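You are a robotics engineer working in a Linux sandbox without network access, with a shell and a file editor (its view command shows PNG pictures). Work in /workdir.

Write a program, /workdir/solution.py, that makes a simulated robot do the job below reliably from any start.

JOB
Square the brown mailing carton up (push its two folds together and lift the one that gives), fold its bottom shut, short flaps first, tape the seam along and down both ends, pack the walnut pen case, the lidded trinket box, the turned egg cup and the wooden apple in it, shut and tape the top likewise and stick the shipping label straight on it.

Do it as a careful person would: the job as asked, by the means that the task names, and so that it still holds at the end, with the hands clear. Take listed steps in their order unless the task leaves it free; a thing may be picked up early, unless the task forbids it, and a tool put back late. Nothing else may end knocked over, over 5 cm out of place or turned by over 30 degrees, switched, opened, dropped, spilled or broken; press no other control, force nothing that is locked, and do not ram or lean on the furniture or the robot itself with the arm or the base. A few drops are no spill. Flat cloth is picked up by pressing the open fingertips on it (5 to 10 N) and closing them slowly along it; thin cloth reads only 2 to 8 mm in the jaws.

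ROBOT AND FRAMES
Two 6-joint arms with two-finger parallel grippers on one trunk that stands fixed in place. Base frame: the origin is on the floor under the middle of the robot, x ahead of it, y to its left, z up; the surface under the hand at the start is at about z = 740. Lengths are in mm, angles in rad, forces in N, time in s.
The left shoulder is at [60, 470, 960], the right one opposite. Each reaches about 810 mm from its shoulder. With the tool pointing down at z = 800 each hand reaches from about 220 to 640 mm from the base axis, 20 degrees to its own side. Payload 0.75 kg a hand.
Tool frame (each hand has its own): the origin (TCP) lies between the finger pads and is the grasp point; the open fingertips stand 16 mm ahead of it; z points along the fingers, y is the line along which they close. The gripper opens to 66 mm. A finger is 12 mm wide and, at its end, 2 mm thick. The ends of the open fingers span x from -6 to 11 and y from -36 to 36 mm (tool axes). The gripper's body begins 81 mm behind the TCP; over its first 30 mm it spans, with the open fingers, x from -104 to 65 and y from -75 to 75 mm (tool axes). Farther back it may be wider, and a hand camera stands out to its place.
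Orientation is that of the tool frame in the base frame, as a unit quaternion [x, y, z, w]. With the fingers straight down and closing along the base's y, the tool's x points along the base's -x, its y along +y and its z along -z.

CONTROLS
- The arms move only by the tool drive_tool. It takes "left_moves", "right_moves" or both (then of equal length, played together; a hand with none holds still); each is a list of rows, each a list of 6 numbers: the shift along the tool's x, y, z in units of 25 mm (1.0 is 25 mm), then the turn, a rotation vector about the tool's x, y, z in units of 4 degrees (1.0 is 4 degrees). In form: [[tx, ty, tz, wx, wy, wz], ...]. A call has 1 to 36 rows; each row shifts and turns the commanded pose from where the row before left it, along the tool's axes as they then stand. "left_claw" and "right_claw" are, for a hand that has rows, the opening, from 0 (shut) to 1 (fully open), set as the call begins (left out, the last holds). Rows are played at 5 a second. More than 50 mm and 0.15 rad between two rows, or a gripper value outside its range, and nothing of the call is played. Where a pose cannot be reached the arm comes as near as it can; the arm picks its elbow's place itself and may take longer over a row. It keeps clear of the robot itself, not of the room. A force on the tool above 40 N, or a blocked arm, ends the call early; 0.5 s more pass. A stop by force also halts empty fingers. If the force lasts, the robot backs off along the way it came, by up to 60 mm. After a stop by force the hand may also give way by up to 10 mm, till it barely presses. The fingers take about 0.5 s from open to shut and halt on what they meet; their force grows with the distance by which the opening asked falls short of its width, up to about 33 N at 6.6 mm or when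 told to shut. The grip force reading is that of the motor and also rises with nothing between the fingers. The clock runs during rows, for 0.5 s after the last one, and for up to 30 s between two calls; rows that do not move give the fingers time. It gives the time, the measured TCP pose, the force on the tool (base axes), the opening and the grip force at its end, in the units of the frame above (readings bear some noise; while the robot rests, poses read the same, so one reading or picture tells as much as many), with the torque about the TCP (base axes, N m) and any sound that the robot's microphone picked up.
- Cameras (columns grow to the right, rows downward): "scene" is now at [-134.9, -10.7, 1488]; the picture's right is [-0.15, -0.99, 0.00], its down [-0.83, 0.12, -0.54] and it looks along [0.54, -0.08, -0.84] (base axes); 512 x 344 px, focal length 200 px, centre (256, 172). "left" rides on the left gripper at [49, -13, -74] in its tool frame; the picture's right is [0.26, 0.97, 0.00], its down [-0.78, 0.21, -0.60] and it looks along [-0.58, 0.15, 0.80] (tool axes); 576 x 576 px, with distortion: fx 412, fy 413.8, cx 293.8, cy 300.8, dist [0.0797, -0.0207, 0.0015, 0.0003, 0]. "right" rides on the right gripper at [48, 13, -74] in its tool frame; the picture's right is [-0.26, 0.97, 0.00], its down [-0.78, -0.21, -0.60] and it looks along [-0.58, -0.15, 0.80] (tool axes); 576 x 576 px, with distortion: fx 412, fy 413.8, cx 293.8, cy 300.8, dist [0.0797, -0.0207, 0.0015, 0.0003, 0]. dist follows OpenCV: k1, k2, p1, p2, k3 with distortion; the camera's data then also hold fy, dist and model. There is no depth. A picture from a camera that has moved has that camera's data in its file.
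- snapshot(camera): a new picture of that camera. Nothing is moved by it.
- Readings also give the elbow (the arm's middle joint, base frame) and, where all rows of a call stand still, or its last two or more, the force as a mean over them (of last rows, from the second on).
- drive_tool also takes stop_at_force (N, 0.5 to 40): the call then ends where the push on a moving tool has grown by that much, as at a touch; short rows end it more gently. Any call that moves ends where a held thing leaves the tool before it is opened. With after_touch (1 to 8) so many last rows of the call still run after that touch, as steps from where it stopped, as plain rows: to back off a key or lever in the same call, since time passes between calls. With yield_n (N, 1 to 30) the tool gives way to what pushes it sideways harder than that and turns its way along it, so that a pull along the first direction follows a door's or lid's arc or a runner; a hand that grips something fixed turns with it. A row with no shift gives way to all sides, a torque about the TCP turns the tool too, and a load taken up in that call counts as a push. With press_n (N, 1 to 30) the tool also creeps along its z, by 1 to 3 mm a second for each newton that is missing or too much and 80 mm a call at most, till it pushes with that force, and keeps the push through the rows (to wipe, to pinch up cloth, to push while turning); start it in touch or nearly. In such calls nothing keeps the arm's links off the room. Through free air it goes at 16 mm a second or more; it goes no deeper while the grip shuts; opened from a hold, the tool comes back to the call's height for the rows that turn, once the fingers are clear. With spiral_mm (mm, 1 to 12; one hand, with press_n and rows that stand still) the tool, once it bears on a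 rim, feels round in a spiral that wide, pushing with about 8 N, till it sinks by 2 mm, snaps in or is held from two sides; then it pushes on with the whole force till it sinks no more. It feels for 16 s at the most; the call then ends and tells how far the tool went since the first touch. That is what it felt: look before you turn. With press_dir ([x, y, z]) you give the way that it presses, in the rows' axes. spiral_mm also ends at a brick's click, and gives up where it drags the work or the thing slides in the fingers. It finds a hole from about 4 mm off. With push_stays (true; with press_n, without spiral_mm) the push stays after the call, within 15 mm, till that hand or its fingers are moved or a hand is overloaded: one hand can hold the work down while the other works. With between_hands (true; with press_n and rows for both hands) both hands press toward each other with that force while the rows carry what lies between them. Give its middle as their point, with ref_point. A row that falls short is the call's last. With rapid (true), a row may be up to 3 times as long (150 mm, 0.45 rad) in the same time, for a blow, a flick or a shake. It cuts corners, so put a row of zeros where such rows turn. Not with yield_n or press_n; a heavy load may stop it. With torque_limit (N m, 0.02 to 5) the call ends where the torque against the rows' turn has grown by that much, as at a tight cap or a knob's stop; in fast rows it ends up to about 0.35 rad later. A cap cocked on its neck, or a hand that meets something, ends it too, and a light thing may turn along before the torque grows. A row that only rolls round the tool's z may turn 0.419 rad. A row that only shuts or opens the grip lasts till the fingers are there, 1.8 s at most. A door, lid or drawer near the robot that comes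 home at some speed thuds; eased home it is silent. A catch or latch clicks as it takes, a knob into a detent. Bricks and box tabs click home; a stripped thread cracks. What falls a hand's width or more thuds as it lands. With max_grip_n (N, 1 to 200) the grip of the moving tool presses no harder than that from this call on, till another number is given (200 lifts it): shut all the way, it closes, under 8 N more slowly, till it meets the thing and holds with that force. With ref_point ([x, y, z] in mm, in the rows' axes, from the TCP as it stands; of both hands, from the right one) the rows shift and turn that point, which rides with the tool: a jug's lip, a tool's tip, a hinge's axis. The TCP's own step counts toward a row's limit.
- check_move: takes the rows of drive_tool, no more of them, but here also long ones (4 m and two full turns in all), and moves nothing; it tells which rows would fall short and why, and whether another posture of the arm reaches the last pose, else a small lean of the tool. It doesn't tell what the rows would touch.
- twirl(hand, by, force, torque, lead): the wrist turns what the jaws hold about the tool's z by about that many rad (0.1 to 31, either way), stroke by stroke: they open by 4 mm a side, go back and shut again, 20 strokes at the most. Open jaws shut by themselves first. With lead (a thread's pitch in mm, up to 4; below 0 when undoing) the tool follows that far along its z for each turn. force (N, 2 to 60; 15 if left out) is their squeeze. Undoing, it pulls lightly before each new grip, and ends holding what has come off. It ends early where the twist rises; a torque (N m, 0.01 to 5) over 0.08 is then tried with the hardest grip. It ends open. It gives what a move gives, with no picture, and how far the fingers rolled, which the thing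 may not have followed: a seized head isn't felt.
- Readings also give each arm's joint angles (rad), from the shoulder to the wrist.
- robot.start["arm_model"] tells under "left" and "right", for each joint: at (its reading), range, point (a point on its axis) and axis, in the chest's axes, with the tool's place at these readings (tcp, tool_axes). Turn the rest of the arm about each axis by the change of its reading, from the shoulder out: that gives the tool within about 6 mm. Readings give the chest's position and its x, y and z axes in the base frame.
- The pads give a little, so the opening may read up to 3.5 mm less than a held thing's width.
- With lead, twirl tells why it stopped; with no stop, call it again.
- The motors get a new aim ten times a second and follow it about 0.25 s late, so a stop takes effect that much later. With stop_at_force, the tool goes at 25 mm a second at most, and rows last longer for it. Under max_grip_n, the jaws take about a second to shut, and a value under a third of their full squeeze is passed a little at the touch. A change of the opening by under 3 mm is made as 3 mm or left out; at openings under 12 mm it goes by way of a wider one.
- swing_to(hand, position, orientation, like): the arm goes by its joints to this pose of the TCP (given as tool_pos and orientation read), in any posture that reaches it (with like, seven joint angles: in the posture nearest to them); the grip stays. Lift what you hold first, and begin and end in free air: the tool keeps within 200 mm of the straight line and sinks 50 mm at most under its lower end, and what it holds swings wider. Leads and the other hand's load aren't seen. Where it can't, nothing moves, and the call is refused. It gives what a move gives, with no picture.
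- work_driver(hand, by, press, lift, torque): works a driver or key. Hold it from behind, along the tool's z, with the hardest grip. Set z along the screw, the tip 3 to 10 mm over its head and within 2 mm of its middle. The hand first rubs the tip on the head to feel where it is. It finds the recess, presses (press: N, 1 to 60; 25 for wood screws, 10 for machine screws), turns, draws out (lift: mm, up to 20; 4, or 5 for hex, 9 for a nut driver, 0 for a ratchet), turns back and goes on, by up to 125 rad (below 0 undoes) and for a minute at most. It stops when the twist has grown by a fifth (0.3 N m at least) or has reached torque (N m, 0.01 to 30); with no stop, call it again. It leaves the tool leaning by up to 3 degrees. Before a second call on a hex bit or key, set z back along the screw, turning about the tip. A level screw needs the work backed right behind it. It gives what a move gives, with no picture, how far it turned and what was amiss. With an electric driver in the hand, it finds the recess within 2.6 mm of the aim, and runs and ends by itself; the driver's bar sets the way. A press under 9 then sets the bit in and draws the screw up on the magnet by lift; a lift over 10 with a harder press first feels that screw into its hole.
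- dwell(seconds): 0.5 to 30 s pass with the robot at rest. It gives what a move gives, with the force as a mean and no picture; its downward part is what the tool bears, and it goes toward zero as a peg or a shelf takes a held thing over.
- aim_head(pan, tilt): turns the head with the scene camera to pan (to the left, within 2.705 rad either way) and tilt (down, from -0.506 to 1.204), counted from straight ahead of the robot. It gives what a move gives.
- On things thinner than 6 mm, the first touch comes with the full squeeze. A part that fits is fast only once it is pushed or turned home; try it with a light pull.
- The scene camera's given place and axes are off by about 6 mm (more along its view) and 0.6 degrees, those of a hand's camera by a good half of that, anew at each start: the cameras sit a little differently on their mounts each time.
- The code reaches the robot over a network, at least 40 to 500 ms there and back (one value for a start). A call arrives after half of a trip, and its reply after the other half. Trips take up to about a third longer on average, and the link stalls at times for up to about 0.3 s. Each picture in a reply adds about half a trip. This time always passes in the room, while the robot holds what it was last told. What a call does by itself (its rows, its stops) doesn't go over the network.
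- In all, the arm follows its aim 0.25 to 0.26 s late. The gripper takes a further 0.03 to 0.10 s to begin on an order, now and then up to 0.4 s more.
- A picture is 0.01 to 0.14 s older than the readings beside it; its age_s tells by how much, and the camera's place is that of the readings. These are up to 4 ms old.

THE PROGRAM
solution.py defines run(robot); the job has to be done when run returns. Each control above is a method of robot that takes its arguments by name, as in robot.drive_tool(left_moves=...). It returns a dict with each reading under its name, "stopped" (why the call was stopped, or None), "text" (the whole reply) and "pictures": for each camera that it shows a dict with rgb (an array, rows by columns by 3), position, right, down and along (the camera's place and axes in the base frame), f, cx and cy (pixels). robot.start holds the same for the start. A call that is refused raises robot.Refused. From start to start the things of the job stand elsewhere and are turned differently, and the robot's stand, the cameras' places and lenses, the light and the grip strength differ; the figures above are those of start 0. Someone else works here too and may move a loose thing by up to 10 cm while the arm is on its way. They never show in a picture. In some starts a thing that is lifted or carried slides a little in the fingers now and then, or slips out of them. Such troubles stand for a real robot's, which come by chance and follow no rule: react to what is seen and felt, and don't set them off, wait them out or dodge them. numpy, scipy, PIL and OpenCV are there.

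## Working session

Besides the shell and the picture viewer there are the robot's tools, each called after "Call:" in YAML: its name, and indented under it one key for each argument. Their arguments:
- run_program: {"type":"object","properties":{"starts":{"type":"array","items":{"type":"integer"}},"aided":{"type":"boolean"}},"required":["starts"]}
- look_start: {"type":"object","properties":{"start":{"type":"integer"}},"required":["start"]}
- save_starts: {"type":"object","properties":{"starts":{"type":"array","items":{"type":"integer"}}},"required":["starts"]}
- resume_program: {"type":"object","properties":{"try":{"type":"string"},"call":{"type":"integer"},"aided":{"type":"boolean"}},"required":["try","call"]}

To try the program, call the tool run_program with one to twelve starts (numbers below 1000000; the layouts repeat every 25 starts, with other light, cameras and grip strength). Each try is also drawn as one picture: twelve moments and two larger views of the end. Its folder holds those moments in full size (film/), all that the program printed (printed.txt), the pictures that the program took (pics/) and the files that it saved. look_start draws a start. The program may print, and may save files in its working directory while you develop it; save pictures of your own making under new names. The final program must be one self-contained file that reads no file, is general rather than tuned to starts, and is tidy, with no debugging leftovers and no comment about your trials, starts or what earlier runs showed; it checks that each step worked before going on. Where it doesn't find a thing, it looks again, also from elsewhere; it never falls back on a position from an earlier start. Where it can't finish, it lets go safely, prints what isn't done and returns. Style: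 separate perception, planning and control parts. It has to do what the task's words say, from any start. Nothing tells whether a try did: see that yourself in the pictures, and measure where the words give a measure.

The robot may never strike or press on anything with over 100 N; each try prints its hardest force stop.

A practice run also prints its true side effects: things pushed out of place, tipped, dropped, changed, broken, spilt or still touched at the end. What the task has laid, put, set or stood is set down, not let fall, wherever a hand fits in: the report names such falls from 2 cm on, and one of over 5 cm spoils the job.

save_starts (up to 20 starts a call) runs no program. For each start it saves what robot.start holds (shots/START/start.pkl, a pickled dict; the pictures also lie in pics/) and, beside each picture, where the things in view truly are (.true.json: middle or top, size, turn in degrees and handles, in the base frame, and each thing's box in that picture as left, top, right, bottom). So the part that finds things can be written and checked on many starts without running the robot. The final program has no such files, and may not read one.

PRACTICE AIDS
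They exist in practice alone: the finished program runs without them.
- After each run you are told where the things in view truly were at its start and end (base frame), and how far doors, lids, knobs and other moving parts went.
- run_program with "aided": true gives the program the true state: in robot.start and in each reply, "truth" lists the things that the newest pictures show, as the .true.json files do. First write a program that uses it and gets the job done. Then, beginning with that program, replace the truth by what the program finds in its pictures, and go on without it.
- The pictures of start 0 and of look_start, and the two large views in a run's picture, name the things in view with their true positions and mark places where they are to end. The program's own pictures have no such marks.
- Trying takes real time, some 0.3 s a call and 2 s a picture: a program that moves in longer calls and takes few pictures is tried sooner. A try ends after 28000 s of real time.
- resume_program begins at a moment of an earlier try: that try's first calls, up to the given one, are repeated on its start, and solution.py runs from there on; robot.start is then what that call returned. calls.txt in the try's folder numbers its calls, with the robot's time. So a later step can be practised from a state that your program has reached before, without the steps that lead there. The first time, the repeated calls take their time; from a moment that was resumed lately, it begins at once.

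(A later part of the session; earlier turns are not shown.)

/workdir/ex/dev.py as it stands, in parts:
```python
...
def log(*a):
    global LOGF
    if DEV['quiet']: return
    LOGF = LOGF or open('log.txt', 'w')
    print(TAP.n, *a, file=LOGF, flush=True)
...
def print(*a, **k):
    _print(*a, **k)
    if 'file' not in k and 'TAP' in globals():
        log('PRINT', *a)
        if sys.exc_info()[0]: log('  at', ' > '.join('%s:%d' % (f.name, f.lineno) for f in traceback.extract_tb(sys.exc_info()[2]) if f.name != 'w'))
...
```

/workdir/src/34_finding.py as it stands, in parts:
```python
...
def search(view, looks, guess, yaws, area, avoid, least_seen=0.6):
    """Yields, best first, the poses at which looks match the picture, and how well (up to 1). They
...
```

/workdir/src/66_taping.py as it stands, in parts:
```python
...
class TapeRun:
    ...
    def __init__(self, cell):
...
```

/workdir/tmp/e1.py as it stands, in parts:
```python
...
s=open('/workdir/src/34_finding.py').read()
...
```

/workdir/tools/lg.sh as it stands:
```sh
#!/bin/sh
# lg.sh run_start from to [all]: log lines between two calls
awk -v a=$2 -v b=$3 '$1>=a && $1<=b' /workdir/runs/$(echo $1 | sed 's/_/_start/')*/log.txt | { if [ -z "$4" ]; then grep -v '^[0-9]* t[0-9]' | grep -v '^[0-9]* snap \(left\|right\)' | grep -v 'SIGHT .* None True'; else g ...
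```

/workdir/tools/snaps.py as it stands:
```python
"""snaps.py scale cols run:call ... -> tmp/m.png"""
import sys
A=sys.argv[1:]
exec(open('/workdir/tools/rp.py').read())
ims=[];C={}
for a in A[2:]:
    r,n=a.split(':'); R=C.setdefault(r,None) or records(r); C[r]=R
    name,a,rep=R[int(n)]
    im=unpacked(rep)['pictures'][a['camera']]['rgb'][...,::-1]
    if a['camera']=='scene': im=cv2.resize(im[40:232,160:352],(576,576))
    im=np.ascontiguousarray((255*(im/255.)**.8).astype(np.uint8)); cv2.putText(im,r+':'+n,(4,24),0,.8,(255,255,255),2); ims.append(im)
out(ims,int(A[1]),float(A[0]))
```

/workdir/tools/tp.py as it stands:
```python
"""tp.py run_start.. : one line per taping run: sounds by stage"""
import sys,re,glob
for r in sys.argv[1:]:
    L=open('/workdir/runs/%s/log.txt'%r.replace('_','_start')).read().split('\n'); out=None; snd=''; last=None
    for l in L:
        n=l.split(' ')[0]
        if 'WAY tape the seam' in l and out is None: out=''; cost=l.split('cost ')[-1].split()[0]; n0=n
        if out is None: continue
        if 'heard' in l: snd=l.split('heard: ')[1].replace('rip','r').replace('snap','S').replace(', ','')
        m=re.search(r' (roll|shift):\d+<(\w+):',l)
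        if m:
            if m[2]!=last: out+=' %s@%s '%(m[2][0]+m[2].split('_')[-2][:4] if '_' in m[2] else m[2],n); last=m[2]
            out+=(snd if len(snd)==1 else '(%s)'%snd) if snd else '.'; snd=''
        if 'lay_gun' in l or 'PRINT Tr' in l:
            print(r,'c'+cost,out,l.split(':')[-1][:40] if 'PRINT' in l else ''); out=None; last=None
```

Call:
run_program:
  starts: [8,10,1,3,7,9]
  aided: true

```text
start 8: the program ran to its end; ended at 1367 s after 745 calls; force stops 0; side effects: order carton back bottom is still touched; order carton front bottom is still touched; tape gun is still touched; picture: runs/072_start8/film.png
truly, at the start (base frame, mm): brown mailing carton middle [381.0, -166.0, 742.0], turned -73.0 degrees; walnut pen case middle [608.0, -129.0, 753.0], turned -177.0 degrees; brown mailing carton inside top [338.0, -179.0, 813.0], turned -73.0 degrees; lidded trinket box middle [348.0, 94.0, 761.0], turned 77.0 degrees; turned egg cup middle [297.0, 12.0, 761.0], turned -122.0 degrees; wooden apple middle [465.0, 20.0, 760.0], turned 117.0 degrees; shipping label middle [610.0, 31.0, 815.0], turned -84.0 degrees; brown mailing carton back bottom flap middle [338.0, -325.0, 751.0], turned to 0.0 degrees (shut 90.0, open 0.0); brown mailing carton front bottom flap middle [298.0, -191.0, 742.0], turned to 0.0 degrees (shut 90.0, open 0.0); brown mailing carton back wall middle [421.0, -300.0, 751.0], turned to 178.0 degrees (shut 90.0, open 0.0); brown mailing carton left bottom flap middle [292.0, -156.0, 748.0], turned to 0.0 degrees (shut 90.0, open 0.0); brown mailing carton left wall middle [371.0, -132.0, 748.0], turned to 2.0 degrees (shut 90.0, open 0.0); brown mailing carton left top flap middle [450.0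, -109.0, 748.0], turned to 0.0 degrees (shut 90.0, open 0.0); brown mailing carton back top flap middle [504.0, -275.0, 751.0], turned to 0.0 degrees (shut 90.0, open 0.0); brown mailing carton front top flap middle [464.0, -141.0, 742.0], turned to 0.0 degrees (shut 90.0, open 0.0); label feeder middle [643.0, 34.0, 777.0], turned -84.0 degrees
truly, at the end (base frame, mm): brown mailing carton middle [337.0, -122.0, 860.0], turned -35.0 degrees; walnut pen case middle [529.0, -606.0, 753.0], turned -16.0 degrees; brown mailing carton inside top [379.0, -64.0, 905.0], turned -35.0 degrees; lidded trinket box middle [331.0, -605.0, 761.0], turned -43.0 degrees; turned egg cup middle [533.0, -450.0, 761.0], turned -82.0 degrees; wooden apple middle [271.0, -457.0, 760.0], turned -48.0 degrees; shipping label middle [610.0, 31.0, 815.0], turned -84.0 degrees; brown mailing carton left bottom flap middle [319.0, -20.0, 907.0], turned to 89.9 degrees (shut 90.0, open 0.0); brown mailing carton left wall middle [289.0, 0.0, 861.0], turned to 92.4 degrees (shut 90.0, open 0.0); red tape gun middle [339.0, -247.0, 960.0], turned -156.0 degrees; brown mailing carton back bottom flap middle [395.0, -31.0, 912.0], turned to 90.1 degrees (shut 90.0, open 0.0); brown mailing carton front bottom flap middle [358.0, -93.0, 911.0], turned to 90.2 degrees (shut 90.0, open 0.0); brown mailing carton back wall middle [416.0, -2.0, 861.0], turned to 87.6 degrees (shut 90.0, open 0.0); brown mailing carton right bottom flap middle [433.0, -105.0, 907.0], turned to 89.9 degrees (shut 90.0, open 0.0); brown mailing carton left top flap middle [291.0, 0.0, 778.0], turned to 1.3 degrees (shut 90.0, open 0.0); brown mailing carton front top flap middle [342.0, -115.0, 775.0], turned to 12.9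 degrees (shut 90.0, open 0.0)
truly, parts that move: brown mailing carton back bottom flap turns from 90 (shut) to 0 (open) degrees: 0 at the start, 0 to 90.2 on the way, 90.1 at the end; brown mailing carton front bottom flap turns from 90 (shut) to 0 (open) degrees: 0 at the start, 0 to 90.3 on the way, 90.2 at the end; brown mailing carton back wall turns from 90 (shut) to 0 (open) degrees: 178 at the start, 45 to 178 on the way, 87.6 at the end; brown mailing carton left bottom flap turns from 90 (shut) to 0 (open) degrees: 0 at the start, -0.3 to 93.8 on the way, 89.9 at the end; brown mailing carton left wall turns from 90 (shut) to 0 (open) degrees: 2 at the start, 2 to 135 on the way, 92.4 at the end; brown mailing carton left top flap turns from 90 (shut) to 0 (open) degrees: 0 at the start, 0 to 2 on the way, 1.3 at the end; brown mailing carton back top flap turns from 90 (shut) to 0 (open) degrees: 0 at the start, 0 to 12.1 on the way, 5.7 at the end; brown mailing carton front top flap turns from 90 (shut) to 0 (open) degrees: 0 at the start, -3.9 to 14.1 on the way, 12.9 at the end
Trouble with the step 'tape the bottom': the blade doesn't cut the tape.
failed at call 435
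Trouble with the step 'tape the bottom': the blade doesn't cut the tape.
failed at call 577
Trouble with the step 'tape the bottom': the tape doesn't catch.
failed at call 684
Trouble with the step 'let go': there is no room or reach to take the tape gun.
Trouble with the step 'let go': there is no room or reach to take the tape gun.
Trouble with the step 'tape the bottom': the tape gun isn't to be seen.
failed at call 745
ended at call 745

start 10: the program ran to its end; ended at 1047 s after 675 calls; force stops 0; side effects: order carton back bottom is still touched; picture: runs/072_start10/film.png
truly, at the start (base frame, mm): walnut pen case middle [657.0, -160.0, 753.0], turned -100.0 degrees; brown mailing carton inside top [329.0, -156.0, 813.0], turned -80.0 degrees; lidded trinket box middle [325.0, 135.0, 761.0], turned -115.0 degrees; turned egg cup middle [635.0, 125.0, 761.0], turned -127.0 degrees; wooden apple middle [493.0, 60.0, 760.0], turned 128.0 degrees; shipping label middle [589.0, 12.0, 815.0], turned -98.0 degrees; brown mailing carton back wall middle [397.0, -287.0, 751.0], turned to 178.0 degrees (shut 90.0, open 0.0); brown mailing carton back top flap middle [482.0, -272.0, 751.0], turned to 0.0 degrees (shut 90.0, open 0.0); brown mailing carton back bottom flap middle [312.0, -301.0, 751.0], turned to 0.0 degrees (shut 90.0, open 0.0); brown mailing carton left wall middle [368.0, -114.0, 748.0], turned to 2.0 degrees (shut 90.0, open 0.0); brown mailing carton front top flap middle [459.0, -134.0, 742.0], turned to 0.0 degrees (shut 90.0, open 0.0); brown mailing carton left top flap middle [449.0, -100.0, 748.0], turned to 0.0 degrees (shut 90.0, open 0.0); brown mailing carton front bottom flap middle [288.0, -163.0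, 742.0], turned to 0.0 degrees (shut 90.0, open 0.0); brown mailing carton left bottom flap middle [286.0, -128.0, 748.0], turned to 0.0 degrees (shut 90.0, open 0.0); red tape gun middle [454.0, -483.0, 769.0], turned 19.0 degrees; vane hub middle [650.0, 565.0, 753.0], turned -90.0 degrees
truly, at the end (base frame, mm): brown mailing carton middle [298.0, -134.0, 861.0], turned -48.0 degrees; walnut pen case middle [657.0, -160.0, 753.0], turned -100.0 degrees; brown mailing carton inside top [351.0, -86.0, 906.0], turned -48.0 degrees; lidded trinket box middle [284.0, -583.0, 761.0], turned -85.0 degrees; wooden apple middle [345.0, -452.0, 760.0], turned -51.0 degrees; shipping label middle [589.0, 12.0, 815.0], turned -98.0 degrees; brown mailing carton left bottom flap middle [303.0, -30.0, 908.0], turned to 89.7 degrees (shut 90.0, open 0.0); brown mailing carton left wall middle [278.0, -4.0, 861.0], turned to 92.5 degrees (shut 90.0, open 0.0); brown mailing carton back bottom flap middle [374.0, -58.0, 912.0], turned to 90.0 degrees (shut 90.0, open 0.0); brown mailing carton front bottom flap middle [324.0, -110.0, 912.0], turned to 90.0 degrees (shut 90.0, open 0.0); brown mailing carton back wall middle [401.0, -34.0, 861.0], turned to 87.5 degrees (shut 90.0, open 0.0); brown mailing carton left top flap middle [278.0, -4.0, 779.0], turned to -0.4 degrees (shut 90.0, open 0.0); brown mailing carton back top flap middle [397.0, -37.0, 775.0], turned to 6.7 degrees (shut 90.0, open 0.0); brown mailing carton front top flap middle [298.0, -134.0, 775.0], turned to 1.4 degrees (shut 90.0, open 0.0); brown mailing carton right top flap middle [420.0, -164.0, 779.0], turned to 0.6 degrees (shut 90.0, open 0.0); red tape gun middle [758.0, -359.0, 772.0], turned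 119.0 degrees
truly, parts that move: brown mailing carton back wall turns from 90 (shut) to 0 (open) degrees: 178 at the start, 45 to 178 on the way, 87.5 at the end; brown mailing carton back top flap turns from 90 (shut) to 0 (open) degrees: 0 at the start, -0.5 to 18.8 on the way, 6.7 at the end; brown mailing carton back bottom flap turns from 90 (shut) to 0 (open) degrees: 0 at the start, 0 to 90.1 on the way, 90 at the end; brown mailing carton left wall turns from 90 (shut) to 0 (open) degrees: 2 at the start, 2 to 135 on the way, 92.5 at the end; brown mailing carton front top flap turns from 90 (shut) to 0 (open) degrees: 0 at the start, -2.7 to 6.1 on the way, 1.4 at the end; brown mailing carton left top flap turns from 90 (shut) to 0 (open) degrees: 0 at the start, -0.5 to 0 on the way, -0.4 at the end; brown mailing carton front bottom flap turns from 90 (shut) to 0 (open) degrees: 0 at the start, 0 to 90.4 on the way, 90 at the end; brown mailing carton left bottom flap turns from 90 (shut) to 0 (open) degrees: 0 at the start, 0 to 93 on the way, 89.7 at the end
Trouble with the step 'tape the bottom': the blade doesn't cut the tape.
failed at call 376
Trouble with the step 'tape the bottom': the blade doesn't cut the tape.
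failed at call 518
Trouble with the step 'tape the bottom': there is no room or reach to tape the seam.
failed at call 601
Trouble with the step 'tape the bottom': the right arm did not swing through.
failed at call 675
ended at call 675

start 1: the program ran to its end; ended at 914 s after 554 calls; force stops 0; side effects: none; picture: runs/072_start1/film.png
truly, at the start (base frame, mm): brown mailing carton middle [393.0, -180.0, 742.0], turned -66.0 degrees; walnut pen case middle [486.0, 65.0, 753.0], turned -18.0 degrees; brown mailing carton inside top [352.0, -198.0, 813.0], turned -66.0 degrees; lidded trinket box middle [303.0, 81.0, 761.0], turned -113.0 degrees; turned egg cup middle [611.0, -51.0, 761.0], turned 85.0 degrees; wooden apple middle [428.0, 153.0, 760.0], turned -6.0 degrees; shipping label middle [649.0, 86.0, 815.0], turned -80.0 degrees; brown mailing carton back wall middle [450.0, -308.0, 751.0], turned to 178.0 degrees (shut 90.0, open 0.0); brown mailing carton back top flap middle [529.0, -273.0, 751.0], turned to 0.0 degrees (shut 90.0, open 0.0); brown mailing carton back bottom flap middle [371.0, -343.0, 751.0], turned to 0.0 degrees (shut 90.0, open 0.0); brown mailing carton left wall middle [379.0, -148.0, 748.0], turned to 2.0 degrees (shut 90.0, open 0.0); brown mailing carton front top flap middle [472.0, -145.0, 742.0], turned to 0.0 degrees (shut 90.0, open 0.0); brown mailing carton front bottom flap middle [314.0, -215.0, 742.0], turned to 0.0 degrees (shut 90.0, open 0.0); brown mailing carton left top flap middle [454.0, -115.0, 748.0], turned to 0.0 degrees (shut 90.0, open 0.0); brown mailing carton left bottom flap middle [304.0, -181.0, 748.0], turned to 0.0 degrees (shut 90.0, open 0.0); red tape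 gun middle [477.0, -533.0, 769.0], turned -2.0 degrees
truly, at the end (base frame, mm): brown mailing carton middle [185.0, 261.0, 855.0], turned -91.0 degrees; walnut pen case middle [317.0, -618.0, 753.0], turned -30.0 degrees; brown mailing carton inside top [255.0, 259.0, 903.0], turned -91.0 degrees; lidded trinket box middle [296.0, -469.0, 761.0], turned 7.0 degrees; turned egg cup middle [575.0, -439.0, 761.0], turned -50.0 degrees; shipping label middle [649.0, 86.0, 815.0], turned -80.0 degrees; brown mailing carton back bottom flap middle [299.0, 258.0, 934.0], turned to 50.0 degrees (shut 90.0, open 0.0); brown mailing carton left bottom flap middle [257.0, 330.0, 907.0], turned to 86.6 degrees (shut 90.0, open 0.0); brown mailing carton front bottom flap middle [209.0, 260.0, 931.0], turned to 48.2 degrees (shut 90.0, open 0.0); brown mailing carton right bottom flap middle [254.0, 188.0, 907.0], turned to 86.8 degrees (shut 90.0, open 0.0); brown mailing carton back wall middle [329.0, 258.0, 862.0], turned to 90.2 degrees (shut 90.0, open 0.0); brown mailing carton left wall middle [260.0, 366.0, 859.0], turned to 89.8 degrees (shut 90.0, open 0.0); brown mailing carton right wall middle [255.0, 152.0, 858.0], turned to 89.8 degrees (shut 90.0, open 0.0); brown mailing carton back top flap middle [332.0, 258.0, 775.0], turned to 1.0 degrees (shut 90.0, open 0.0); brown mailing carton right top flap middle [258.0, 152.0, 776.0], turned to 0.0 degrees (shut 90.0, open 0.0)
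truly, parts that move: brown mailing carton back wall turns from 90 (shut) to 0 (open) degrees: 178 at the start, 45 to 178 on the way, 90.2 at the end; brown mailing carton back top flap turns from 90 (shut) to 0 (open) degrees: 0 at the start, -0.3 to 4.9 on the way, 1 at the end; brown mailing carton back bottom flap turns from 90 (shut) to 0 (open) degrees: 0 at the start, -0.5 to 90.2 on the way, 50 at the end; brown mailing carton left wall turns from 90 (shut) to 0 (open) degrees: 2 at the start, 2 to 135 on the way, 89.8 at the end; brown mailing carton front top flap turns from 90 (shut) to 0 (open) degrees: 0 at the start, -0.8 to 5.3 on the way, 0.4 at the end; brown mailing carton front bottom flap turns from 90 (shut) to 0 (open) degrees: 0 at the start, -2.5 to 90.4 on the way, 48.2 at the end; brown mailing carton left top flap turns from 90 (shut) to 0 (open) degrees: 0 at the start, 0 to 0.9 on the way, 0.9 at the end; brown mailing carton left bottom flap turns from 90 (shut) to 0 (open) degrees: 0 at the start, 0 to 94.1 on the way, 86.6 at the end
Trouble with the step 'tape the bottom': the blade doesn't cut the tape.
failed at call 512
Trouble with the step 'tape the bottom': the carton isn't as it should be.
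failed at call 544
Trouble with the step 'tape the bottom': the carton isn't as it should be.
failed at call 549
Trouble with the step 'tape the bottom': the carton isn't as it should be.
failed at call 554
ended at call 554

start 3: the program ran to its end; ended at 2727 s after 1368 calls; force stops 0; side effects: order carton front top is still touched; tape gun is still touched; picture: runs/072_start3/film.png
truly, at the start (base frame, mm): brown mailing carton middle [357.0, -112.0, 742.0], turned -61.0 degrees; walnut pen case middle [577.0, -130.0, 753.0], turned -55.0 degrees; brown mailing carton inside top [317.0, -133.0, 813.0], turned -61.0 degrees; lidded trinket box middle [305.0, 161.0, 761.0], turned 131.0 degrees; turned egg cup middle [545.0, -10.0, 761.0], turned -87.0 degrees; wooden apple middle [452.0, 149.0, 760.0], turned 133.0 degrees; shipping label middle [580.0, 135.0, 815.0], turned -84.0 degrees; brown mailing carton left bottom flap middle [267.0, -121.0, 748.0], turned to 0.0 degrees (shut 90.0, open 0.0); brown mailing carton left wall middle [340.0, -81.0, 748.0], turned to 2.0 degrees (shut 90.0, open 0.0); brown mailing carton front bottom flap middle [281.0, -153.0, 742.0], turned to 0.0 degrees (shut 90.0, open 0.0); brown mailing carton left top flap middle [412.0, -41.0, 748.0], turned to 0.0 degrees (shut 90.0, open 0.0); brown mailing carton back bottom flap middle [348.0, -276.0, 751.0], turned to 0.0 degrees (shut 90.0, open 0.0); brown mailing carton back wall middle [424.0, -235.0, 751.0], turned to 178.0 degrees (shut 90.0, open 0.0); brown mailing carton front top flap middle [432.0, -70.0, 742.0], turned to 0.0 degrees (shut 90.0, open 0.0); brown mailing carton back top flap middle [499.0, -193.0, 751.0],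 turned to 0.0 degrees (shut 90.0, open 0.0); label feeder middle [613.0, 138.0, 777.0], turned -84.0 degrees
truly, at the end (base frame, mm): brown mailing carton middle [425.0, -44.0, 792.0], turned -48.0 degrees; shipping label middle [580.0, 135.0, 815.0], turned -84.0 degrees; brown mailing carton front top flap middle [398.0, -68.0, 843.0], turned to 90.1 degrees (shut 90.0, open 0.0); brown mailing carton left top flap middle [321.0, -38.0, 839.0], turned to 89.8 degrees (shut 90.0, open 0.0); red tape gun middle [245.0, 60.0, 943.0], turned -48.0 degrees; brown mailing carton left wall middle [298.0, -11.0, 792.0], turned to 91.7 degrees (shut 90.0, open 0.0); brown mailing carton back top flap middle [342.0, -113.0, 843.0], turned to 90.1 degrees (shut 90.0, open 0.0); brown mailing carton back wall middle [315.0, -137.0, 792.0], turned to 88.3 degrees (shut 90.0, open 0.0); brown mailing carton right wall middle [442.0, -170.0, 792.0], turned to 91.7 degrees (shut 90.0, open 0.0); label feeder middle [613.0, 138.0, 777.0], turned -84.0 degrees
truly, parts that move: brown mailing carton left bottom flap turns from 90 (shut) to 0 (open) degrees: 0 at the start, 0 to 93.5 on the way, 89.7 at the end; brown mailing carton left wall turns from 90 (shut) to 0 (open) degrees: 2 at the start, 2 to 135 on the way, 91.7 at the end; brown mailing carton front bottom flap turns from 90 (shut) to 0 (open) degrees: 0 at the start, -1.9 to 90.4 on the way, 90 at the end; brown mailing carton left top flap turns from 90 (shut) to 0 (open) degrees: 0 at the start, 0 to 106.2 on the way, 89.8 at the end; brown mailing carton back bottom flap turns from 90 (shut) to 0 (open) degrees: 0 at the start, 0 to 90.3 on the way, 90 at the end; brown mailing carton back wall turns from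 90 (shut) to 0 (open) degrees: 178 at the start, 45 to 178 on the way, 88.3 at the end; brown mailing carton front top flap turns from 90 (shut) to 0 (open) degrees: 0 at the start, -116.4 to 90.3 on the way, 90.1 at the end; brown mailing carton back top flap turns from 90 (shut) to 0 (open) degrees: 0 at the start, -122.2 to 90.3 on the way, 90.1 at the end
Trouble with the step 'tape the top': the blade doesn't cut the tape.
failed at call 990
Trouble with the step 'tape the top': the blade doesn't cut the tape.
failed at call 1121
Trouble with the step 'tape the top': the blade doesn't cut the tape.
failed at call 1246
Trouble with the step 'tape the top': the blade doesn't cut the tape.
failed at call 1368
ended at call 1368

start 7: the program ran to its end; ended at 322 s after 188 calls; force stops 0; side effects: none; picture: runs/072_start7/film.png
truly, at the start (base frame, mm): brown mailing carton middle [392.0, -262.0, 742.0], turned -94.0 degrees; walnut pen case middle [596.0, -255.0, 753.0], turned -87.0 degrees; brown mailing carton inside top [348.0, -258.0, 813.0], turned -94.0 degrees; lidded trinket box middle [382.0, 24.0, 761.0], turned 18.0 degrees; turned egg cup middle [281.0, -94.0, 761.0], turned 19.0 degrees; wooden apple middle [401.0, -84.0, 760.0], turned -66.0 degrees; shipping label middle [554.0, -49.0, 815.0], turned -83.0 degrees; brown mailing carton back wall middle [383.0, -401.0, 751.0], turned to 178.0 degrees (shut 90.0, open 0.0); brown mailing carton back bottom flap middle [297.0, -395.0, 751.0], turned to 0.0 degrees (shut 90.0, open 0.0); brown mailing carton left wall middle [395.0, -227.0, 748.0], turned to 2.0 degrees (shut 90.0, open 0.0); brown mailing carton front bottom flap middle [306.0, -256.0, 742.0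], turned to 0.0 degrees (shut 90.0, open 0.0); brown mailing carton left bottom flap middle [313.0, -221.0, 748.0], turned to 0.0 degrees (shut 90.0, open 0.0); brown mailing carton back top flap middle [469.0, -407.0, 751.0], turned to 0.0 degrees (shut 90.0, open 0.0); brown mailing carton front top flap middle [479.0, -267.0, 742.0], turned to 0.0 degrees (shut 90.0, open 0.0); brown mailing carton left top flap middle [477.0, -232.0, 748.0], turned to 0.0 degrees (shut 90.0, open 0.0); label feeder middle [587.0, -45.0, 777.0], turned -83.0 degrees
truly, at the end (base frame, mm): brown mailing carton middle [398.0, -212.0, 742.0], turned -83.0 degrees; walnut pen case middle [432.0, -723.0, 753.0], turned 145.0 degrees; brown mailing carton inside top [353.0, -218.0, 813.0], turned -83.0 degrees; lidded trinket box middle [310.0, -571.0, 761.0], turned 107.0 degrees; turned egg cup middle [269.0, -630.0, 761.0], turned 30.0 degrees; wooden apple middle [590.0, -493.0, 760.0], turned -51.0 degrees; shipping label middle [554.0, -49.0, 815.0], turned -83.0 degrees; brown mailing carton back bottom flap middle [328.0, -362.0, 751.0], turned to 0.0 degrees (shut 90.0, open 0.0)
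truly, parts that move: brown mailing carton back wall turns from 90 (shut) to 0 (open) degrees: 178 at the start, 178 to 178 on the way, 178 at the end; brown mailing carton back bottom flap turns from 90 (shut) to 0 (open) degrees: 0 at the start, 0 to 0 on the way, 0 at the end; brown mailing carton left wall turns from 90 (shut) to 0 (open) degrees: 2 at the start, 2 to 2 on the way, 2 at the end; brown mailing carton front bottom flap turns from 90 (shut) to 0 (open) degrees: 0 at the start, 0 to 0 on the way, 0 at the end; brown mailing carton left bottom flap turns from 90 (shut) to 0 (open) degrees: 0 at the start, 0 to 0 on the way, 0 at the end; brown mailing carton back top flap turns from 90 (shut) to 0 (open) degrees: 0 at the start, 0 to 0 on the way, 0 at the end; brown mailing carton front top flap turns from 90 (shut) to 0 (open) degrees: 0 at the start, 0 to 0 on the way, 0 at the end; brown mailing carton left top flap turns from 90 (shut) to 0 (open) degrees: 0 at the start, 0 to 0 on the way, 0 at the end
Trouble with the step 'make room': there is no place to square the carton up.
failed at call 170
Trouble with the step 'make room': there is no place to square the carton up.
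failed at call 176
Trouble with the step 'make room': there is no place to square the carton up.
failed at call 182
Trouble with the step 'make room': there is no place to square the carton up.
failed at call 188
ended at call 188

start 9: the program ran to its end; ended at 2241 s after 1246 calls; force stops 0; side effects: order carton front top is still touched; tape gun is still touched; picture: runs/072_start9/film.png
truly, at the start (base frame, mm): brown mailing carton middle [353.0, -177.0, 742.0], turned -95.0 degrees; walnut pen case middle [643.0, -124.0, 753.0], turned -120.0 degrees; brown mailing carton inside top [308.0, -173.0, 813.0], turned -95.0 degrees; lidded trinket box middle [434.0, 142.0, 761.0], turned -147.0 degrees; turned egg cup middle [303.0, 91.0, 761.0], turned 168.0 degrees; wooden apple middle [388.0, 54.0, 760.0], turned 106.0 degrees; shipping label middle [638.0, 89.0, 815.0], turned -68.0 degrees; brown mailing carton left wall middle [356.0, -142.0, 748.0], turned to 2.0 degrees (shut 90.0, open 0.0); brown mailing carton left top flap middle [438.0, -150.0, 748.0], turned to 0.0 degrees (shut 90.0, open 0.0); brown mailing carton front top flap middle [439.0, -185.0, 742.0], turned to 0.0 degrees (shut 90.0, open 0.0); brown mailing carton left bottom flap middle [274.0, -135.0, 748.0], turned to 0.0 degrees (shut 90.0, open 0.0); brown mailing carton front bottom flap middle [267.0, -169.0, 742.0], turned to 0.0 degrees (shut 90.0, open 0.0); brown mailing carton back wall middle [340.0, -317.0, 751.0], turned to 178.0 degrees (shut 90.0, open 0.0); brown mailing carton back top flap middle [426.0, -325.0, 751.0], turned to 0.0 degrees (shut 90.0, open 0.0); brown mailing carton back bottom flap middle [254.0, -309.0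, 751.0], turned to 0.0 degrees (shut 90.0, open 0.0); label feeder middle [669.0, 102.0, 777.0], turned -68.0 degrees
truly, at the end (base frame, mm): brown mailing carton middle [433.0, -44.0, 792.0], turned -48.0 degrees; turned egg cup middle [396.0, -128.0, 794.0], turned 147.0 degrees; shipping label middle [638.0, 89.0, 815.0], turned -68.0 degrees; brown mailing carton front top flap middle [407.0, -68.0, 843.0], turned to 90.3 degrees (shut 90.0, open 0.0); red tape gun middle [248.0, 52.0, 943.0], turned -53.0 degrees; brown mailing carton left top flap middle [330.0, -39.0, 839.0], turned to 90.0 degrees (shut 90.0, open 0.0); brown mailing carton left wall middle [307.0, -12.0, 792.0], turned to 91.3 degrees (shut 90.0, open 0.0); brown mailing carton back top flap middle [351.0, -114.0, 843.0], turned to 90.3 degrees (shut 90.0, open 0.0); brown mailing carton right top flap middle [428.0, -143.0, 839.0], turned to 90.0 degrees (shut 90.0, open 0.0); brown mailing carton back wall middle [325.0, -138.0, 792.0], turned to 88.7 degrees (shut 90.0, open 0.0); brown mailing carton right wall middle [451.0, -170.0, 792.0], turned to 91.3 degrees (shut 90.0, open 0.0); label feeder middle [669.0, 102.0, 777.0], turned -68.0 degrees
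truly, parts that move: brown mailing carton left wall turns from 90 (shut) to 0 (open) degrees: 2 at the start, 2 to 135 on the way, 91.3 at the end; brown mailing carton left top flap turns from 90 (shut) to 0 (open) degrees: 0 at the start, 0 to 94.2 on the way, 90 at the end; brown mailing carton front top flap turns from 90 (shut) to 0 (open) degrees: 0 at the start, -115.2 to 90.3 on the way, 90.3 at the end; brown mailing carton left bottom flap turns from 90 (shut) to 0 (open) degrees: 0 at the start, -0.4 to 95.8 on the way, 89.7 at the end; brown mailing carton front bottom flap turns from 90 (shut) to 0 (open) degrees: 0 at the start, -3.6 to 90.3 on the way, 90 at the end; brown mailing carton back wall turns from 90 (shut) to 0 (open) degrees: 178 at the start, 45 to 178 on the way, 88.7 at the end; brown mailing carton back top flap turns from 90 (shut) to 0 (open) degrees: 0 at the start, -124.6 to 90.3 on the way, 90.3 at the end; brown mailing carton back bottom flap turns from 90 (shut) to 0 (open) degrees: 0 at the start, -0.9 to 90.3 on the way, 90.1 at the end
Trouble with the step 'tape the bottom': the tape isn't on all of the seam.
failed at call 433
Trouble with the step 'tape the bottom': the tape isn't on all of the seam.
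failed at call 571
Trouble with the step 'tape the bottom': the tape isn't on all of the seam.
failed at call 708
Trouble with the step 'tape the top': the blade doesn't cut the tape.
failed at call 1246
ended at call 1246
```

```bash
cd /workdir; sed -i "s/out+=' %s@%s '%(m\[2\].split('_')\[-2\]\[:4\] if '_' in m\[2\] else m\[2\],n)/out+=' %s@%s '%(m[2][0]+m[2].split('_')[-2][:4] if '_' in m[2] else m[2],n)/" tools/tp.py; python3 tools/tp.py 072_8 072_10 072_1 072_3 072_9 | cut -c1-200
```

```text
072_8 c6  ufar@380 ......rr ofar@388 .....r.r... aalon@403 ...rrrrr onear@411 r...r. dnear@417 ..................  the blade doesn't cut the tape.
072_8 c6  ufar@520 ......r. ofar@528 r.......(Sr).. aalon@544 ...rrrrr onear@552 r...... dnear@559 .......S..........  the blade doesn't cut the tape.
072_8 c6  ufar@658 ...r.......................  the tape doesn't catch.
072_10 c6  ufar@320 ...r...r ofar@328 r...r.r... aalon@343 ...rrrrr onear@351 r....r. dnear@358 ..................  the blade doesn't cut the tape.
072_10 c6  ufar@463 ...r...r ofar@471 r..r..r.. aalon@485 ...rrrrr onear@493 r....rr dnear@500 ..................  the blade doesn't cut the tape.
072_10 c6   there is no room or reach to tape the s
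072_10 c6   the right arm did not swing through.
072_1 c6  ufar@451 .......r ofar@459 ................ aalon@480 ....S... onear@488 ...... dnear@494 ..................  the blade doesn't cut the tape.
072_3 c6  ufar@442 ...r...r ofar@450 r...r.r... aalon@465 ...rrrrr onear@473 r....rr dnear@480 r....S 
072_3 c17  ufar@944 ...(rSr)..(Sr)r ofar@952 r.r....r.. aalon@966 ...rrrrr onear@974 ....rr dnear@980 (Sr).r.......  the blade doesn't cut the tape.
072_3 c17  ufar@1075 ...(rSr).(Sr).r ofar@1083 r..r...r.. aalon@1097 ...rrrrr onear@1105 ....rr dnear@1111 (Sr)r........  the blade doesn't cut the tape.
072_3 c17  ufar@1199 ...(rSr)..(Sr)r ofar@1207 r...r.r... aalon@1222 ...rrrrr onear@1230 ....rr dnear@1236 (Sr).r.......  the blade doesn't cut the tape.
072_3 c17  ufar@1323 ...(rSr)..(Sr)r ofar@1331 r.r..r... aalon@1344 ..rrrrrr onear@1352 ....rr dnear@1358 (Sr).r.......  the blade doesn't cut the tape.
072_9 c6  ufar@357 ......rr ofar@365 r....rr... aalon@379 .rrrrrrr onear@387 r....r. dnear@394 r....S 
072_9 c6  ufar@496 ...r...r ofar@504 r.r..r... aalon@519 ...rrrrr onear@527 r....r. dnear@534 r....S 
072_9 c6  ufar@634 ...r...r ofar@642 r.r..r.. aalon@655 ...rrrrr onear@663 r....r. dnear@670 r....S 
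072_9 c6  ufar@765 ...r..r. ofar@773 r.r..r.. aalon@787 r..rrrrr onear@795 r....r. dnear@802 r...S 
072_9 c17  ufar@1200 ...r.(SrSr).r ofar@1208 r..r..r.. aalon@1222 ...rrrrr onear@1230 ....rr dnear@1236 (Sr).r.......  the blade doesn't cut the tape.
```

```bash
cd /workdir && cat > tools/roll.py <<'EOF'
"""roll.py run_start from to : roller in the carton frame"""
import sys,re,numpy as np
r,a,b=sys.argv[1],int(sys.argv[2]),int(sys.argv[3]); C=None; snd=''
V=lambda s:np.array([float(x) for x in s.split()])
for l in open('/workdir/runs/%s/log.txt'%r.replace('_','_start')):
    n=int(l.split(' ')[0])
    m=re.search(r'TRACK __init__.*? \[(.*?)\] yaw (\S+)',l)
    if m and n<=a+200 and (C is None or n<=b):
        y=np.radians(float(m[2])); C=V(m[1]),np.array([[np.cos(y),np.sin(y),0],[-np.sin(y),np.cos(y),0],[0,0,1]])
    if not a<=n<=b: continue
    if 'heard' in l: snd=l.split('heard: ')[1].strip()
    m=re.search(r't\d+ \w+:\d+<(\w+):\d+ \| r \[(.*?)\] lag \[(.*?)\] F \[(.*?)\] push \[(.*?)\] gap (\S+)',l)
    if m and C:
        f=lambda v:'%4.0f %3.0f %3.0f'%tuple(v)
        print(n,m[1][:9].ljust(9),f(C[1]@(V(m[2])-C[0])),'|lag',f(C[1]@V(m[3])),'|F',f(C[1]@V(m[4])),'|P',f(C[1]@V(m[5])),'g',m[6],snd); snd=''
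EOF
python3 tools/roll.py 072_10 349 376; echo; python3 tools/roll.py 072_3 471 486; echo; python3 tools/roll.py 072_3 972 990
```

```text
349 along_sea  -55   2  60 |lag   -3  -2   2 |F    3  -1   4 |P   -2   7  -8 g 21.8 rip
350 along_sea  -87   2  59 |lag   -3  -2   1 |F    2  -2   4 |P   -3   6  -8 g 22.1 rip
351 over_near -103   0  56 |lag    1  -0   2 |F    3  -1   3 |P   -3   5  -6 g 22.1 rip
352 over_near -112  -1  55 |lag    3   1   3 |F    2  -3   2 |P   -3   5  -6 g 22.1 
353 over_near -126  -4  36 |lag   10   4  22 |F    2  -2  -3 |P   -2   5  -6 g 21.8 
354 over_near -127   5  54 |lag   -3  -5 -14 |F    4  -1  -3 |P   -2   4   7 g 21.8 
355 over_near -129   1  36 |lag   -1  -1  -6 |F    3  -3  -3 |P   -2   3   3 g 21.8 
356 over_near -118   3  33 |lag  -10  -3  -5 |F   -6  -0  -2 |P    6   2   2 g 22.1 rip
357 over_near -110  -0  18 |lag   -8   0   2 |F   -9   3  -5 |P    7   1   1 g 23.1 
358 down_near -109   1   9 |lag   -9  -1   1 |F   -6  -0  -1 |P    6   1   1 g 23.1 
359 down_near -109   0   0 |lag   -9  -0   0 |F   -6  -1  -2 |P    7   1   1 g 23.1 
360 down_near -107   0  -7 |lag  -11  -0  -1 |F   -4  -2  -2 |P    7   0   2 g 23.5 
361 down_near  -96   2  12 |lag  -21  -2   7 |F   -6   0  -8 |P    9   0   1 g 24.8 
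362 down_near  -97   1  10 |lag  -21  -1  -0 |F   -4  -2  -2 |P    9  -1   3 g 24.8 
363 down_near  -97   1   5 |lag  -21  -1  -4 |F   -6  -0  -2 |P    9  -2   3 g 24.8 
364 down_near  -97  -0  -6 |lag  -21   0  -2 |F   -3  -1  -2 |P    9  -2   2 g 24.8 
365 down_near  -95   1  13 |lag  -23  -1   7 |F   -6   2  -8 |P   11  -2   2 g 25.2 
366 down_near  -95   0   9 |lag  -22  -0   1 |F   -3  -2  -2 |P   11  -3   4 g 25.2 
367 down_near  -96  -1   4 |lag  -22   1  -3 |F   -4  -0  -2 |P   11  -4   4 g 25.2 
368 down_near  -96   0  -4 |lag  -22  -0  -4 |F   -5   0  -2 |P   11  -3   3 g 25.2 
369 down_near  -95   1  -7 |lag  -23  -1  -1 |F   -4   3  -7 |P    4  -2   2 g 24.5 
370 down_near -102  -1  -8 |lag  -16   1   0 |F   -5   3  -5 |P    4  -3   2 g 24.5 
371 down_near -109  -1  -6 |lag   -9   0  -2 |F   -7   3  -2 |P    4  -2   2 g 24.5 
372 down_near -115  -2  -6 |lag   -3   2  -3 |F   -7   3  -2 |P    4  -2   1 g 24.5 
373 down_near -120  -1  -4 |lag    2   1  -4 |F   -9   1   0 |P    4  -0  -0 g 24.5 
374 down_near -111   3  -3 |lag   -7  -3  -5 |F   -6  -2   4 |P    7   1  -3 g 24.5 
375 down_near -118  -1  -2 |lag    0   1  -6 |F  -10   1   3 |P    7  -1  -5 g 24.5 
376 lay       -168  -3   2 |lag   -3   3   8 |F    2  -2  -4 |P    0   0   0 g 22.4 

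471 along_sea  -56   2  63 |lag   -2  -2   0 |F    4  -2   3 |P   -2   5  -8 g 21.7 rip
472 along_sea  -89   1  62 |lag   -1  -1   0 |F    4  -2   4 |P   -2   4  -8 g 21.7 rip
473 over_near -102   1  61 |lag   -0  -1   0 |F    5  -2   3 |P   -2   3  -6 g 21.7 rip
474 over_near -108   1  61 |lag   -1  -1  -0 |F    2  -2   3 |P   -2   2  -6 g 21.7 
475 over_near -131  -7  39 |lag   15   7  22 |F    3  -3  -4 |P   -2   2  -6 g 21.7 
476 over_near -134   3  56 |lag   -2  -3 -13 |F    4  -3  -3 |P   -1   2   6 g 21.7 
477 over_near -132   4  38 |lag   -2  -4  -5 |F    4  -3  -4 |P   -1   1   3 g 21.7 
478 over_near -123   4  36 |lag  -10  -4  -5 |F   -7   1  -4 |P    7  -0   2 g 21.7 rip
479 over_near -120  -0  21 |lag   -3   0   2 |F  -10   5  -6 |P    7  -3   1 g 21.8 rip
480 down_near -119  -1  13 |lag   -3   1  -0 |F   -6  -1  -2 |P    6  -2   1 g 21.8 rip
481 down_near -120  -0   5 |lag   -3   0  -1 |F   -6  -1  -2 |P    6  -2   1 g 21.8 
482 down_near -119   0  -5 |lag   -3  -0   0 |F   -4  -0  -2 |P    6  -2   1 g 21.8 
483 down_near -117  -2 -10 |lag   -5   2   4 |F   -7   3  -6 |P    4  -2   1 g 21.8 
484 down_near -117  -0  -6 |lag   -6   0   1 |F   -7   2  -6 |P    4  -2   2 g 21.8 
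485 down_near -120  -0  -3 |lag   -3   0  -2 |F   -8   3  -4 |P    4  -2   3 g 21.8 snap
486 lay       -170  -1   5 |lag   -0   1   5 |F    3  -3  -3 |P    0   0   0 g 22.0 

972 along_sea  -56   0  63 |lag   -2  -0   0 |F    2  -2   4 |P   -1   3  -8 g 21.7 rip
973 along_sea  -88   2  63 |lag   -2  -2   0 |F    2  -2   3 |P   -1   2  -8 g 21.7 rip
974 over_near -101   0  63 |lag   -1  -0  -1 |F    3  -1   4 |P   -1   2  -6 g 21.7 
975 over_near -121  -3  52 |lag   12   3   9 |F    2  -1  -4 |P   -1   1  -6 g 21.7 
976 over_near -124   2  48 |lag   -3  -2  -5 |F    3  -3  -3 |P   -0   1   3 g 21.7 
977 over_near -123   1  35 |lag   -2  -1  -2 |F    3  -3  -3 |P   -0   1   2 g 21.7 
978 over_near -114   2  34 |lag   -9  -3  -3 |F   -5   0  -3 |P    7   0   1 g 22.0 rip
979 over_near -106   1  22 |lag   -8  -1   2 |F   -4   0  -3 |P    7  -1  -0 g 22.8 rip
980 down_near -105  -0  12 |lag   -9  -0   1 |F   -3  -2  -2 |P    6  -2   0 g 23.0 snap, rip
981 down_near -103  -1   4 |lag  -11   0  -0 |F   -3  -3  -2 |P    6  -2   1 g 23.2 
982 down_near -103  -0  -3 |lag  -11   0  -2 |F   -1  -3  -2 |P    6  -2   1 g 23.2 rip
983 down_near -103   0  -9 |lag  -12  -0   4 |F   -6   2  -8 |P    4  -1  -0 g 23.2 
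984 down_near -105   0  -2 |lag  -10  -0  -3 |F   -6   2  -6 |P    4  -2   1 g 23.2 
985 down_near -114  -1  -3 |lag    0   1  -2 |F   -7   4  -4 |P    4  -2   0 g 23.2 
986 down_near -120  -1  -1 |lag    6   1  -4 |F   -7   2  -2 |P    4  -1  -1 g 23.2 
987 down_near -126   0   2 |lag   11  -0  -7 |F   -9   3  -1 |P    4  -0  -3 g 23.2 
988 down_near -116   3   0 |lag    1  -3  -5 |F   -5  -3   5 |P    7   0  -6 g 23.4 
989 down_near -126  -1   2 |lag   12   1  -7 |F  -11   1   3 |P    7  -1  -8 g 23.5 
990 lay       -170   0   8 |lag   -0  -1   2 |F    3  -3  -2 |P    0   0   0 g 22.6 
```

```bash
cd /workdir && tools/lg.sh 072_10 300 470 "snap\|TRACK\|HELD" | cut -c1-150 | head -50; python3 tools/roll.py 072_8 409 434;  python3 tools/roll.py 072_9 386 400
```

```text
300 snap scene bbf=90 btf=18 bw=87 fbf=90 ftf=-2 lbf=90 ltf=-0 lw=93 rbf=90
304 snap right bbf=90 btf=18 bw=87 fbf=90 ftf=-2 lbf=90 ltf=-0 lw=93 rbf=90
316 snap scene bbf=90 btf=18 bw=87 fbf=90 lbf=90 ltf=-0 lw=93 rbf=90
316 TRACK __init__:2618<tape:2858 [362.8 -77. 861.8] yaw -47.6 lean 90.0 [90. 90. 90. 90.] err [-3.3 -3.9 2.1] spread 2.1 yaw 2.2 0.1s
317 snap scene bbf=90 btf=18 bw=87 fbf=90 lbf=90 ltf=-0 lw=93 rbf=90
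318 snap left bbf=90 bw=87 fbf=90 ftf=-2 lbf=90 ltf=-0 lw=93 rbf=90 rw=93
318 HELD (([-1.2, 0. , 2.4]), ([ 0. , -3.2, 0. ])) 0.9s
378 TEXT heard: snap
385 snap scene bbf=90 bw=87 fbf=90 ftf=-1 lbf=90 ltf=-0 lw=93 rbf=90 rw=93
386 snap left bbf=90 bw=87 fbf=90 ftf=-1 lbf=90 ltf=-0 lw=93
386 HELD (([3.7, 0. , 1.1]), ([ 0. , -1.6, 0. ])) 1.3s
401 snap scene fbf=90
402 snap left fbf=90
403 snap right fbf=90 rbf=90
403 TRACK pin_flap:2567<hold_shut:2583 [352.8 -84.7 861.8] yaw -48.8 lean 92.9 [40. 88. 40. 88.] err [-0.1 -0.9 0.8] spread 0.0 yaw -0.0 0.3s
417 snap scene bbf=90 btf=8 bw=87 fbf=90 ftf=-0 lbf=90 rbf=90 rtf=1 rw=93
418 snap left bbf=90 btf=8 bw=87 fbf=90 ftf=0 lbf=90 rbf=90 rtf=1 rw=93
418 TRACK hold_shut:2584<tape:2855 [352.3 -85.3 861.8] yaw -48.9 lean 92.9 [90. 88. 40. 88.] err [-1.2 -1.4 0.8] spread 0.6 yaw -0.1 0.2s
437 snap scene bbf=90 btf=7 bw=87 fbf=90 ftf=1 lbf=90 ltf=-0 lw=93 rbf=90
438 snap right bbf=90 btf=7 bw=87 fbf=90 ftf=1 lbf=90 ltf=-0 lw=93 rbf=90
438 TRACK hold_shut:2602<tape:2855 [354.1 -85.6 861.8] yaw -48.2 lean 90.0 [90. 90. 90. 90.] err [ 1.8 -0.8 0.8] spread 2.2 yaw 0.6 0.2s
439 snap scene bbf=90 btf=7 bw=87 fbf=90 ftf=1 lbf=90 ltf=-0 lw=93 rbf=90
443 snap right bbf=90 btf=7 bw=87 fbf=90 ftf=1 lbf=90 ltf=-0 lw=93 rtf=1
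459 snap scene bbf=90 btf=7 bw=87 fbf=90 ftf=1 lbf=90 ltf=-0 lw=93 rtf=1
459 TRACK __init__:2618<tape:2858 [355. -86.6 861.8] yaw -48.1 lean 90.0 [90. 90. 90. 90.] err [ 2.6 -1.8 0.8] spread 2.1 yaw 0.7 0.1s
460 snap scene bbf=90 btf=7 bw=87 fbf=90 ftf=1 lbf=90 ltf=-0 lw=93 rtf=1
461 snap left bbf=90 bw=87 fbf=90 ftf=1 lbf=90 ltf=-0 lw=93 rw=93
461 HELD (([1.5, 0. , 3.3]), ([ 0. , -5.7, 0. ])) 1.0s
409 along_sea  -56   1  56 |lag   -2  -1   3 |F    3  -1   3 |P   -2   5  -8 g 22.0 rip
410 along_sea  -88   2  54 |lag   -2  -2   2 |F    4  -2   3 |P   -2   4  -8 g 22.4 rip
411 over_near -104   3  49 |lag    2  -3   5 |F    4  -2   2 |P   -2   4  -6 g 22.5 rip
412 over_near -108   1  49 |lag   -1  -1   5 |F    4  -2   2 |P   -2   2  -6 g 22.5 
413 over_near -129  -0  36 |lag    6   0   0 |F    4  -3  -2 |P   -2   1   2 g 21.8 
414 over_near -123   1  24 |lag    1  -1   2 |F    4  -3  -3 |P   -1   0   2 g 21.8 
415 over_near -108   5  26 |lag  -13  -5  -2 |F   -7   1  -3 |P    6  -0   2 g 24.1 rip
416 over_near -100  -1  17 |lag   -7   1  -1 |F  -10   4  -6 |P    7  -3   2 g 25.1 
417 down_near  -99  -1   8 |lag   -9   1  -2 |F   -6   0  -3 |P    6  -2   2 g 25.2 
418 down_near  -98   0  -4 |lag  -10   0   1 |F   -6  -1  -2 |P    7  -1   1 g 25.4 
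419 down_near  -97   0 -14 |lag  -10  -0   2 |F   -3  -1  -2 |P    7  -1   1 g 25.4 
420 down_near  -87   2  11 |lag  -21  -2   5 |F   -6   0  -6 |P    9  -2   2 g 27.3 
421 down_near  -87   4  11 |lag  -20  -4  -5 |F   -6   1  -3 |P    9  -3   3 g 27.4 
422 down_near  -87   1  -0 |lag  -20  -1  -3 |F   -3  -1  -2 |P    9  -5   2 g 27.4 
423 down_near  -86  -1 -14 |lag  -21   1   2 |F   -2  -2  -2 |P    9  -5   2 g 27.4 
424 down_near  -87   2   7 |lag  -21  -2   9 |F   -5  -1  -8 |P   11  -5   2 g 27.4 
425 down_near  -87   1   8 |lag  -21  -1  -2 |F   -4   0  -3 |P   11  -7   5 g 27.4 
426 down_near  -87   1  -0 |lag  -20  -1  -2 |F   -5   0  -2 |P   11  -8   4 g 27.4 
427 down_near  -87   0 -11 |lag  -21  -0  -1 |F   -4  -0  -2 |P   11  -8   4 g 27.4 
428 down_near  -93  -4  -8 |lag  -15   4  -4 |F   -5   3  -6 |P    4  -8   4 g 27.3 
429 down_near -102  -4 -11 |lag   -6   4  -1 |F   -9   3  -4 |P    4  -5   2 g 27.0 
430 down_near -108  -1  -8 |lag    1   2  -4 |F   -9   3  -2 |P    4  -3   1 g 27.0 
431 down_near -114  -1  -5 |lag    7   1  -7 |F  -10   3   2 |P    4  -2  -1 g 27.0 
432 down_near -118  -2  -2 |lag   11   2  -9 |F   -9   3   4 |P    4  -0  -4 g 27.0 
433 down_near -110   5  -4 |lag    3  -4  -7 |F   -8  -1  10 |P    7   1  -9 g 27.0 
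434 down_near -120  -3  -3 |lag   13   3  -9 |F  -11   0   8 |P    7  -0 -12 g 26.5 
386 along_sea  -88   0  63 |lag   -2  -0   0 |F    3  -3   5 |P   -2   2  -8 g 21.7 rip
387 over_near -103   3  62 |lag    1  -3  -1 |F    5  -3   4 |P   -2   2  -6 g 21.7 rip
388 over_near -109   2  62 |lag   -0  -2  -1 |F    3  -3   2 |P   -2   0  -6 g 21.7 
389 over_near -134  -5  47 |lag   18   5  14 |F    2  -3  -4 |P   -1  -1  -6 g 21.7 
390 over_near -134   0  48 |lag   -4  -1  -5 |F    5  -4  -3 |P    1  -1   3 g 21.7 
391 over_near -138   2  34 |lag    0  -2  -2 |F    2  -3  -3 |P   -0  -0   2 g 21.7 
392 over_near -128   3  34 |lag   -8  -3  -3 |F   -7   1  -3 |P    6  -1   2 g 21.7 rip
393 over_near -126  -0  20 |lag   -2   0   2 |F  -12   3  -6 |P    6  -3   2 g 21.7 
394 down_near -125  -1  13 |lag   -3   1  -0 |F   -6  -1  -2 |P    6  -3   2 g 22.0 rip
395 down_near -125  -1   4 |lag   -3   1   0 |F   -5   0  -2 |P    7  -3   2 g 22.0 
396 down_near -126  -1  -4 |lag   -2   0  -1 |F   -5  -1  -2 |P    7  -2   2 g 22.0 
397 down_near -123   1  -8 |lag   -5  -1   3 |F   -7   4  -8 |P    4  -2   2 g 22.0 
398 down_near -122   0  -8 |lag   -5  -0   2 |F   -7   2  -7 |P    4  -3   3 g 22.0 
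399 down_near -125   1  -2 |lag   -3  -1  -3 |F   -7   4  -5 |P    4  -3   4 g 22.0 snap
400 lay       -171   1   7 |lag    1  -1   3 |F    2  -1  -5 |P    0   0   0 g 22.0 
```

```bash
cd /workdir && python3 tools/snaps.py 0.6 3 72_10:402 72_10:318 72_9:432 2>&1 | tail -3; tools/lg.sh 072_9 420 434 "snap\|TRACK\|PRINT" | cut -c1-120
```

```text
424 snap scene lbf=90
425 snap left lbf=90
426 snap right lbf=90 rbf=90
426 TRACK check_tape:2738<tape:2863 [360.4 -76.5 861.8] yaw -51.5 lean 90.0 [90. 90. 90. 90.] err [-0.9 0.2 0.8] spread 
428 snap left bbf=90 btf=1 bw=89 fbf=90 ftf=-0 lbf=90 ltf=0 lw=91 rbf=90
432 snap right bbf=90 bw=89 fbf=90 ftf=-0 lbf=90 rbf=90 rtf=-0 rw=91
433 PRINT Trouble with the step 'tape the bottom': the tape isn't on all of the seam.
433 PRINT failed at call 433
```

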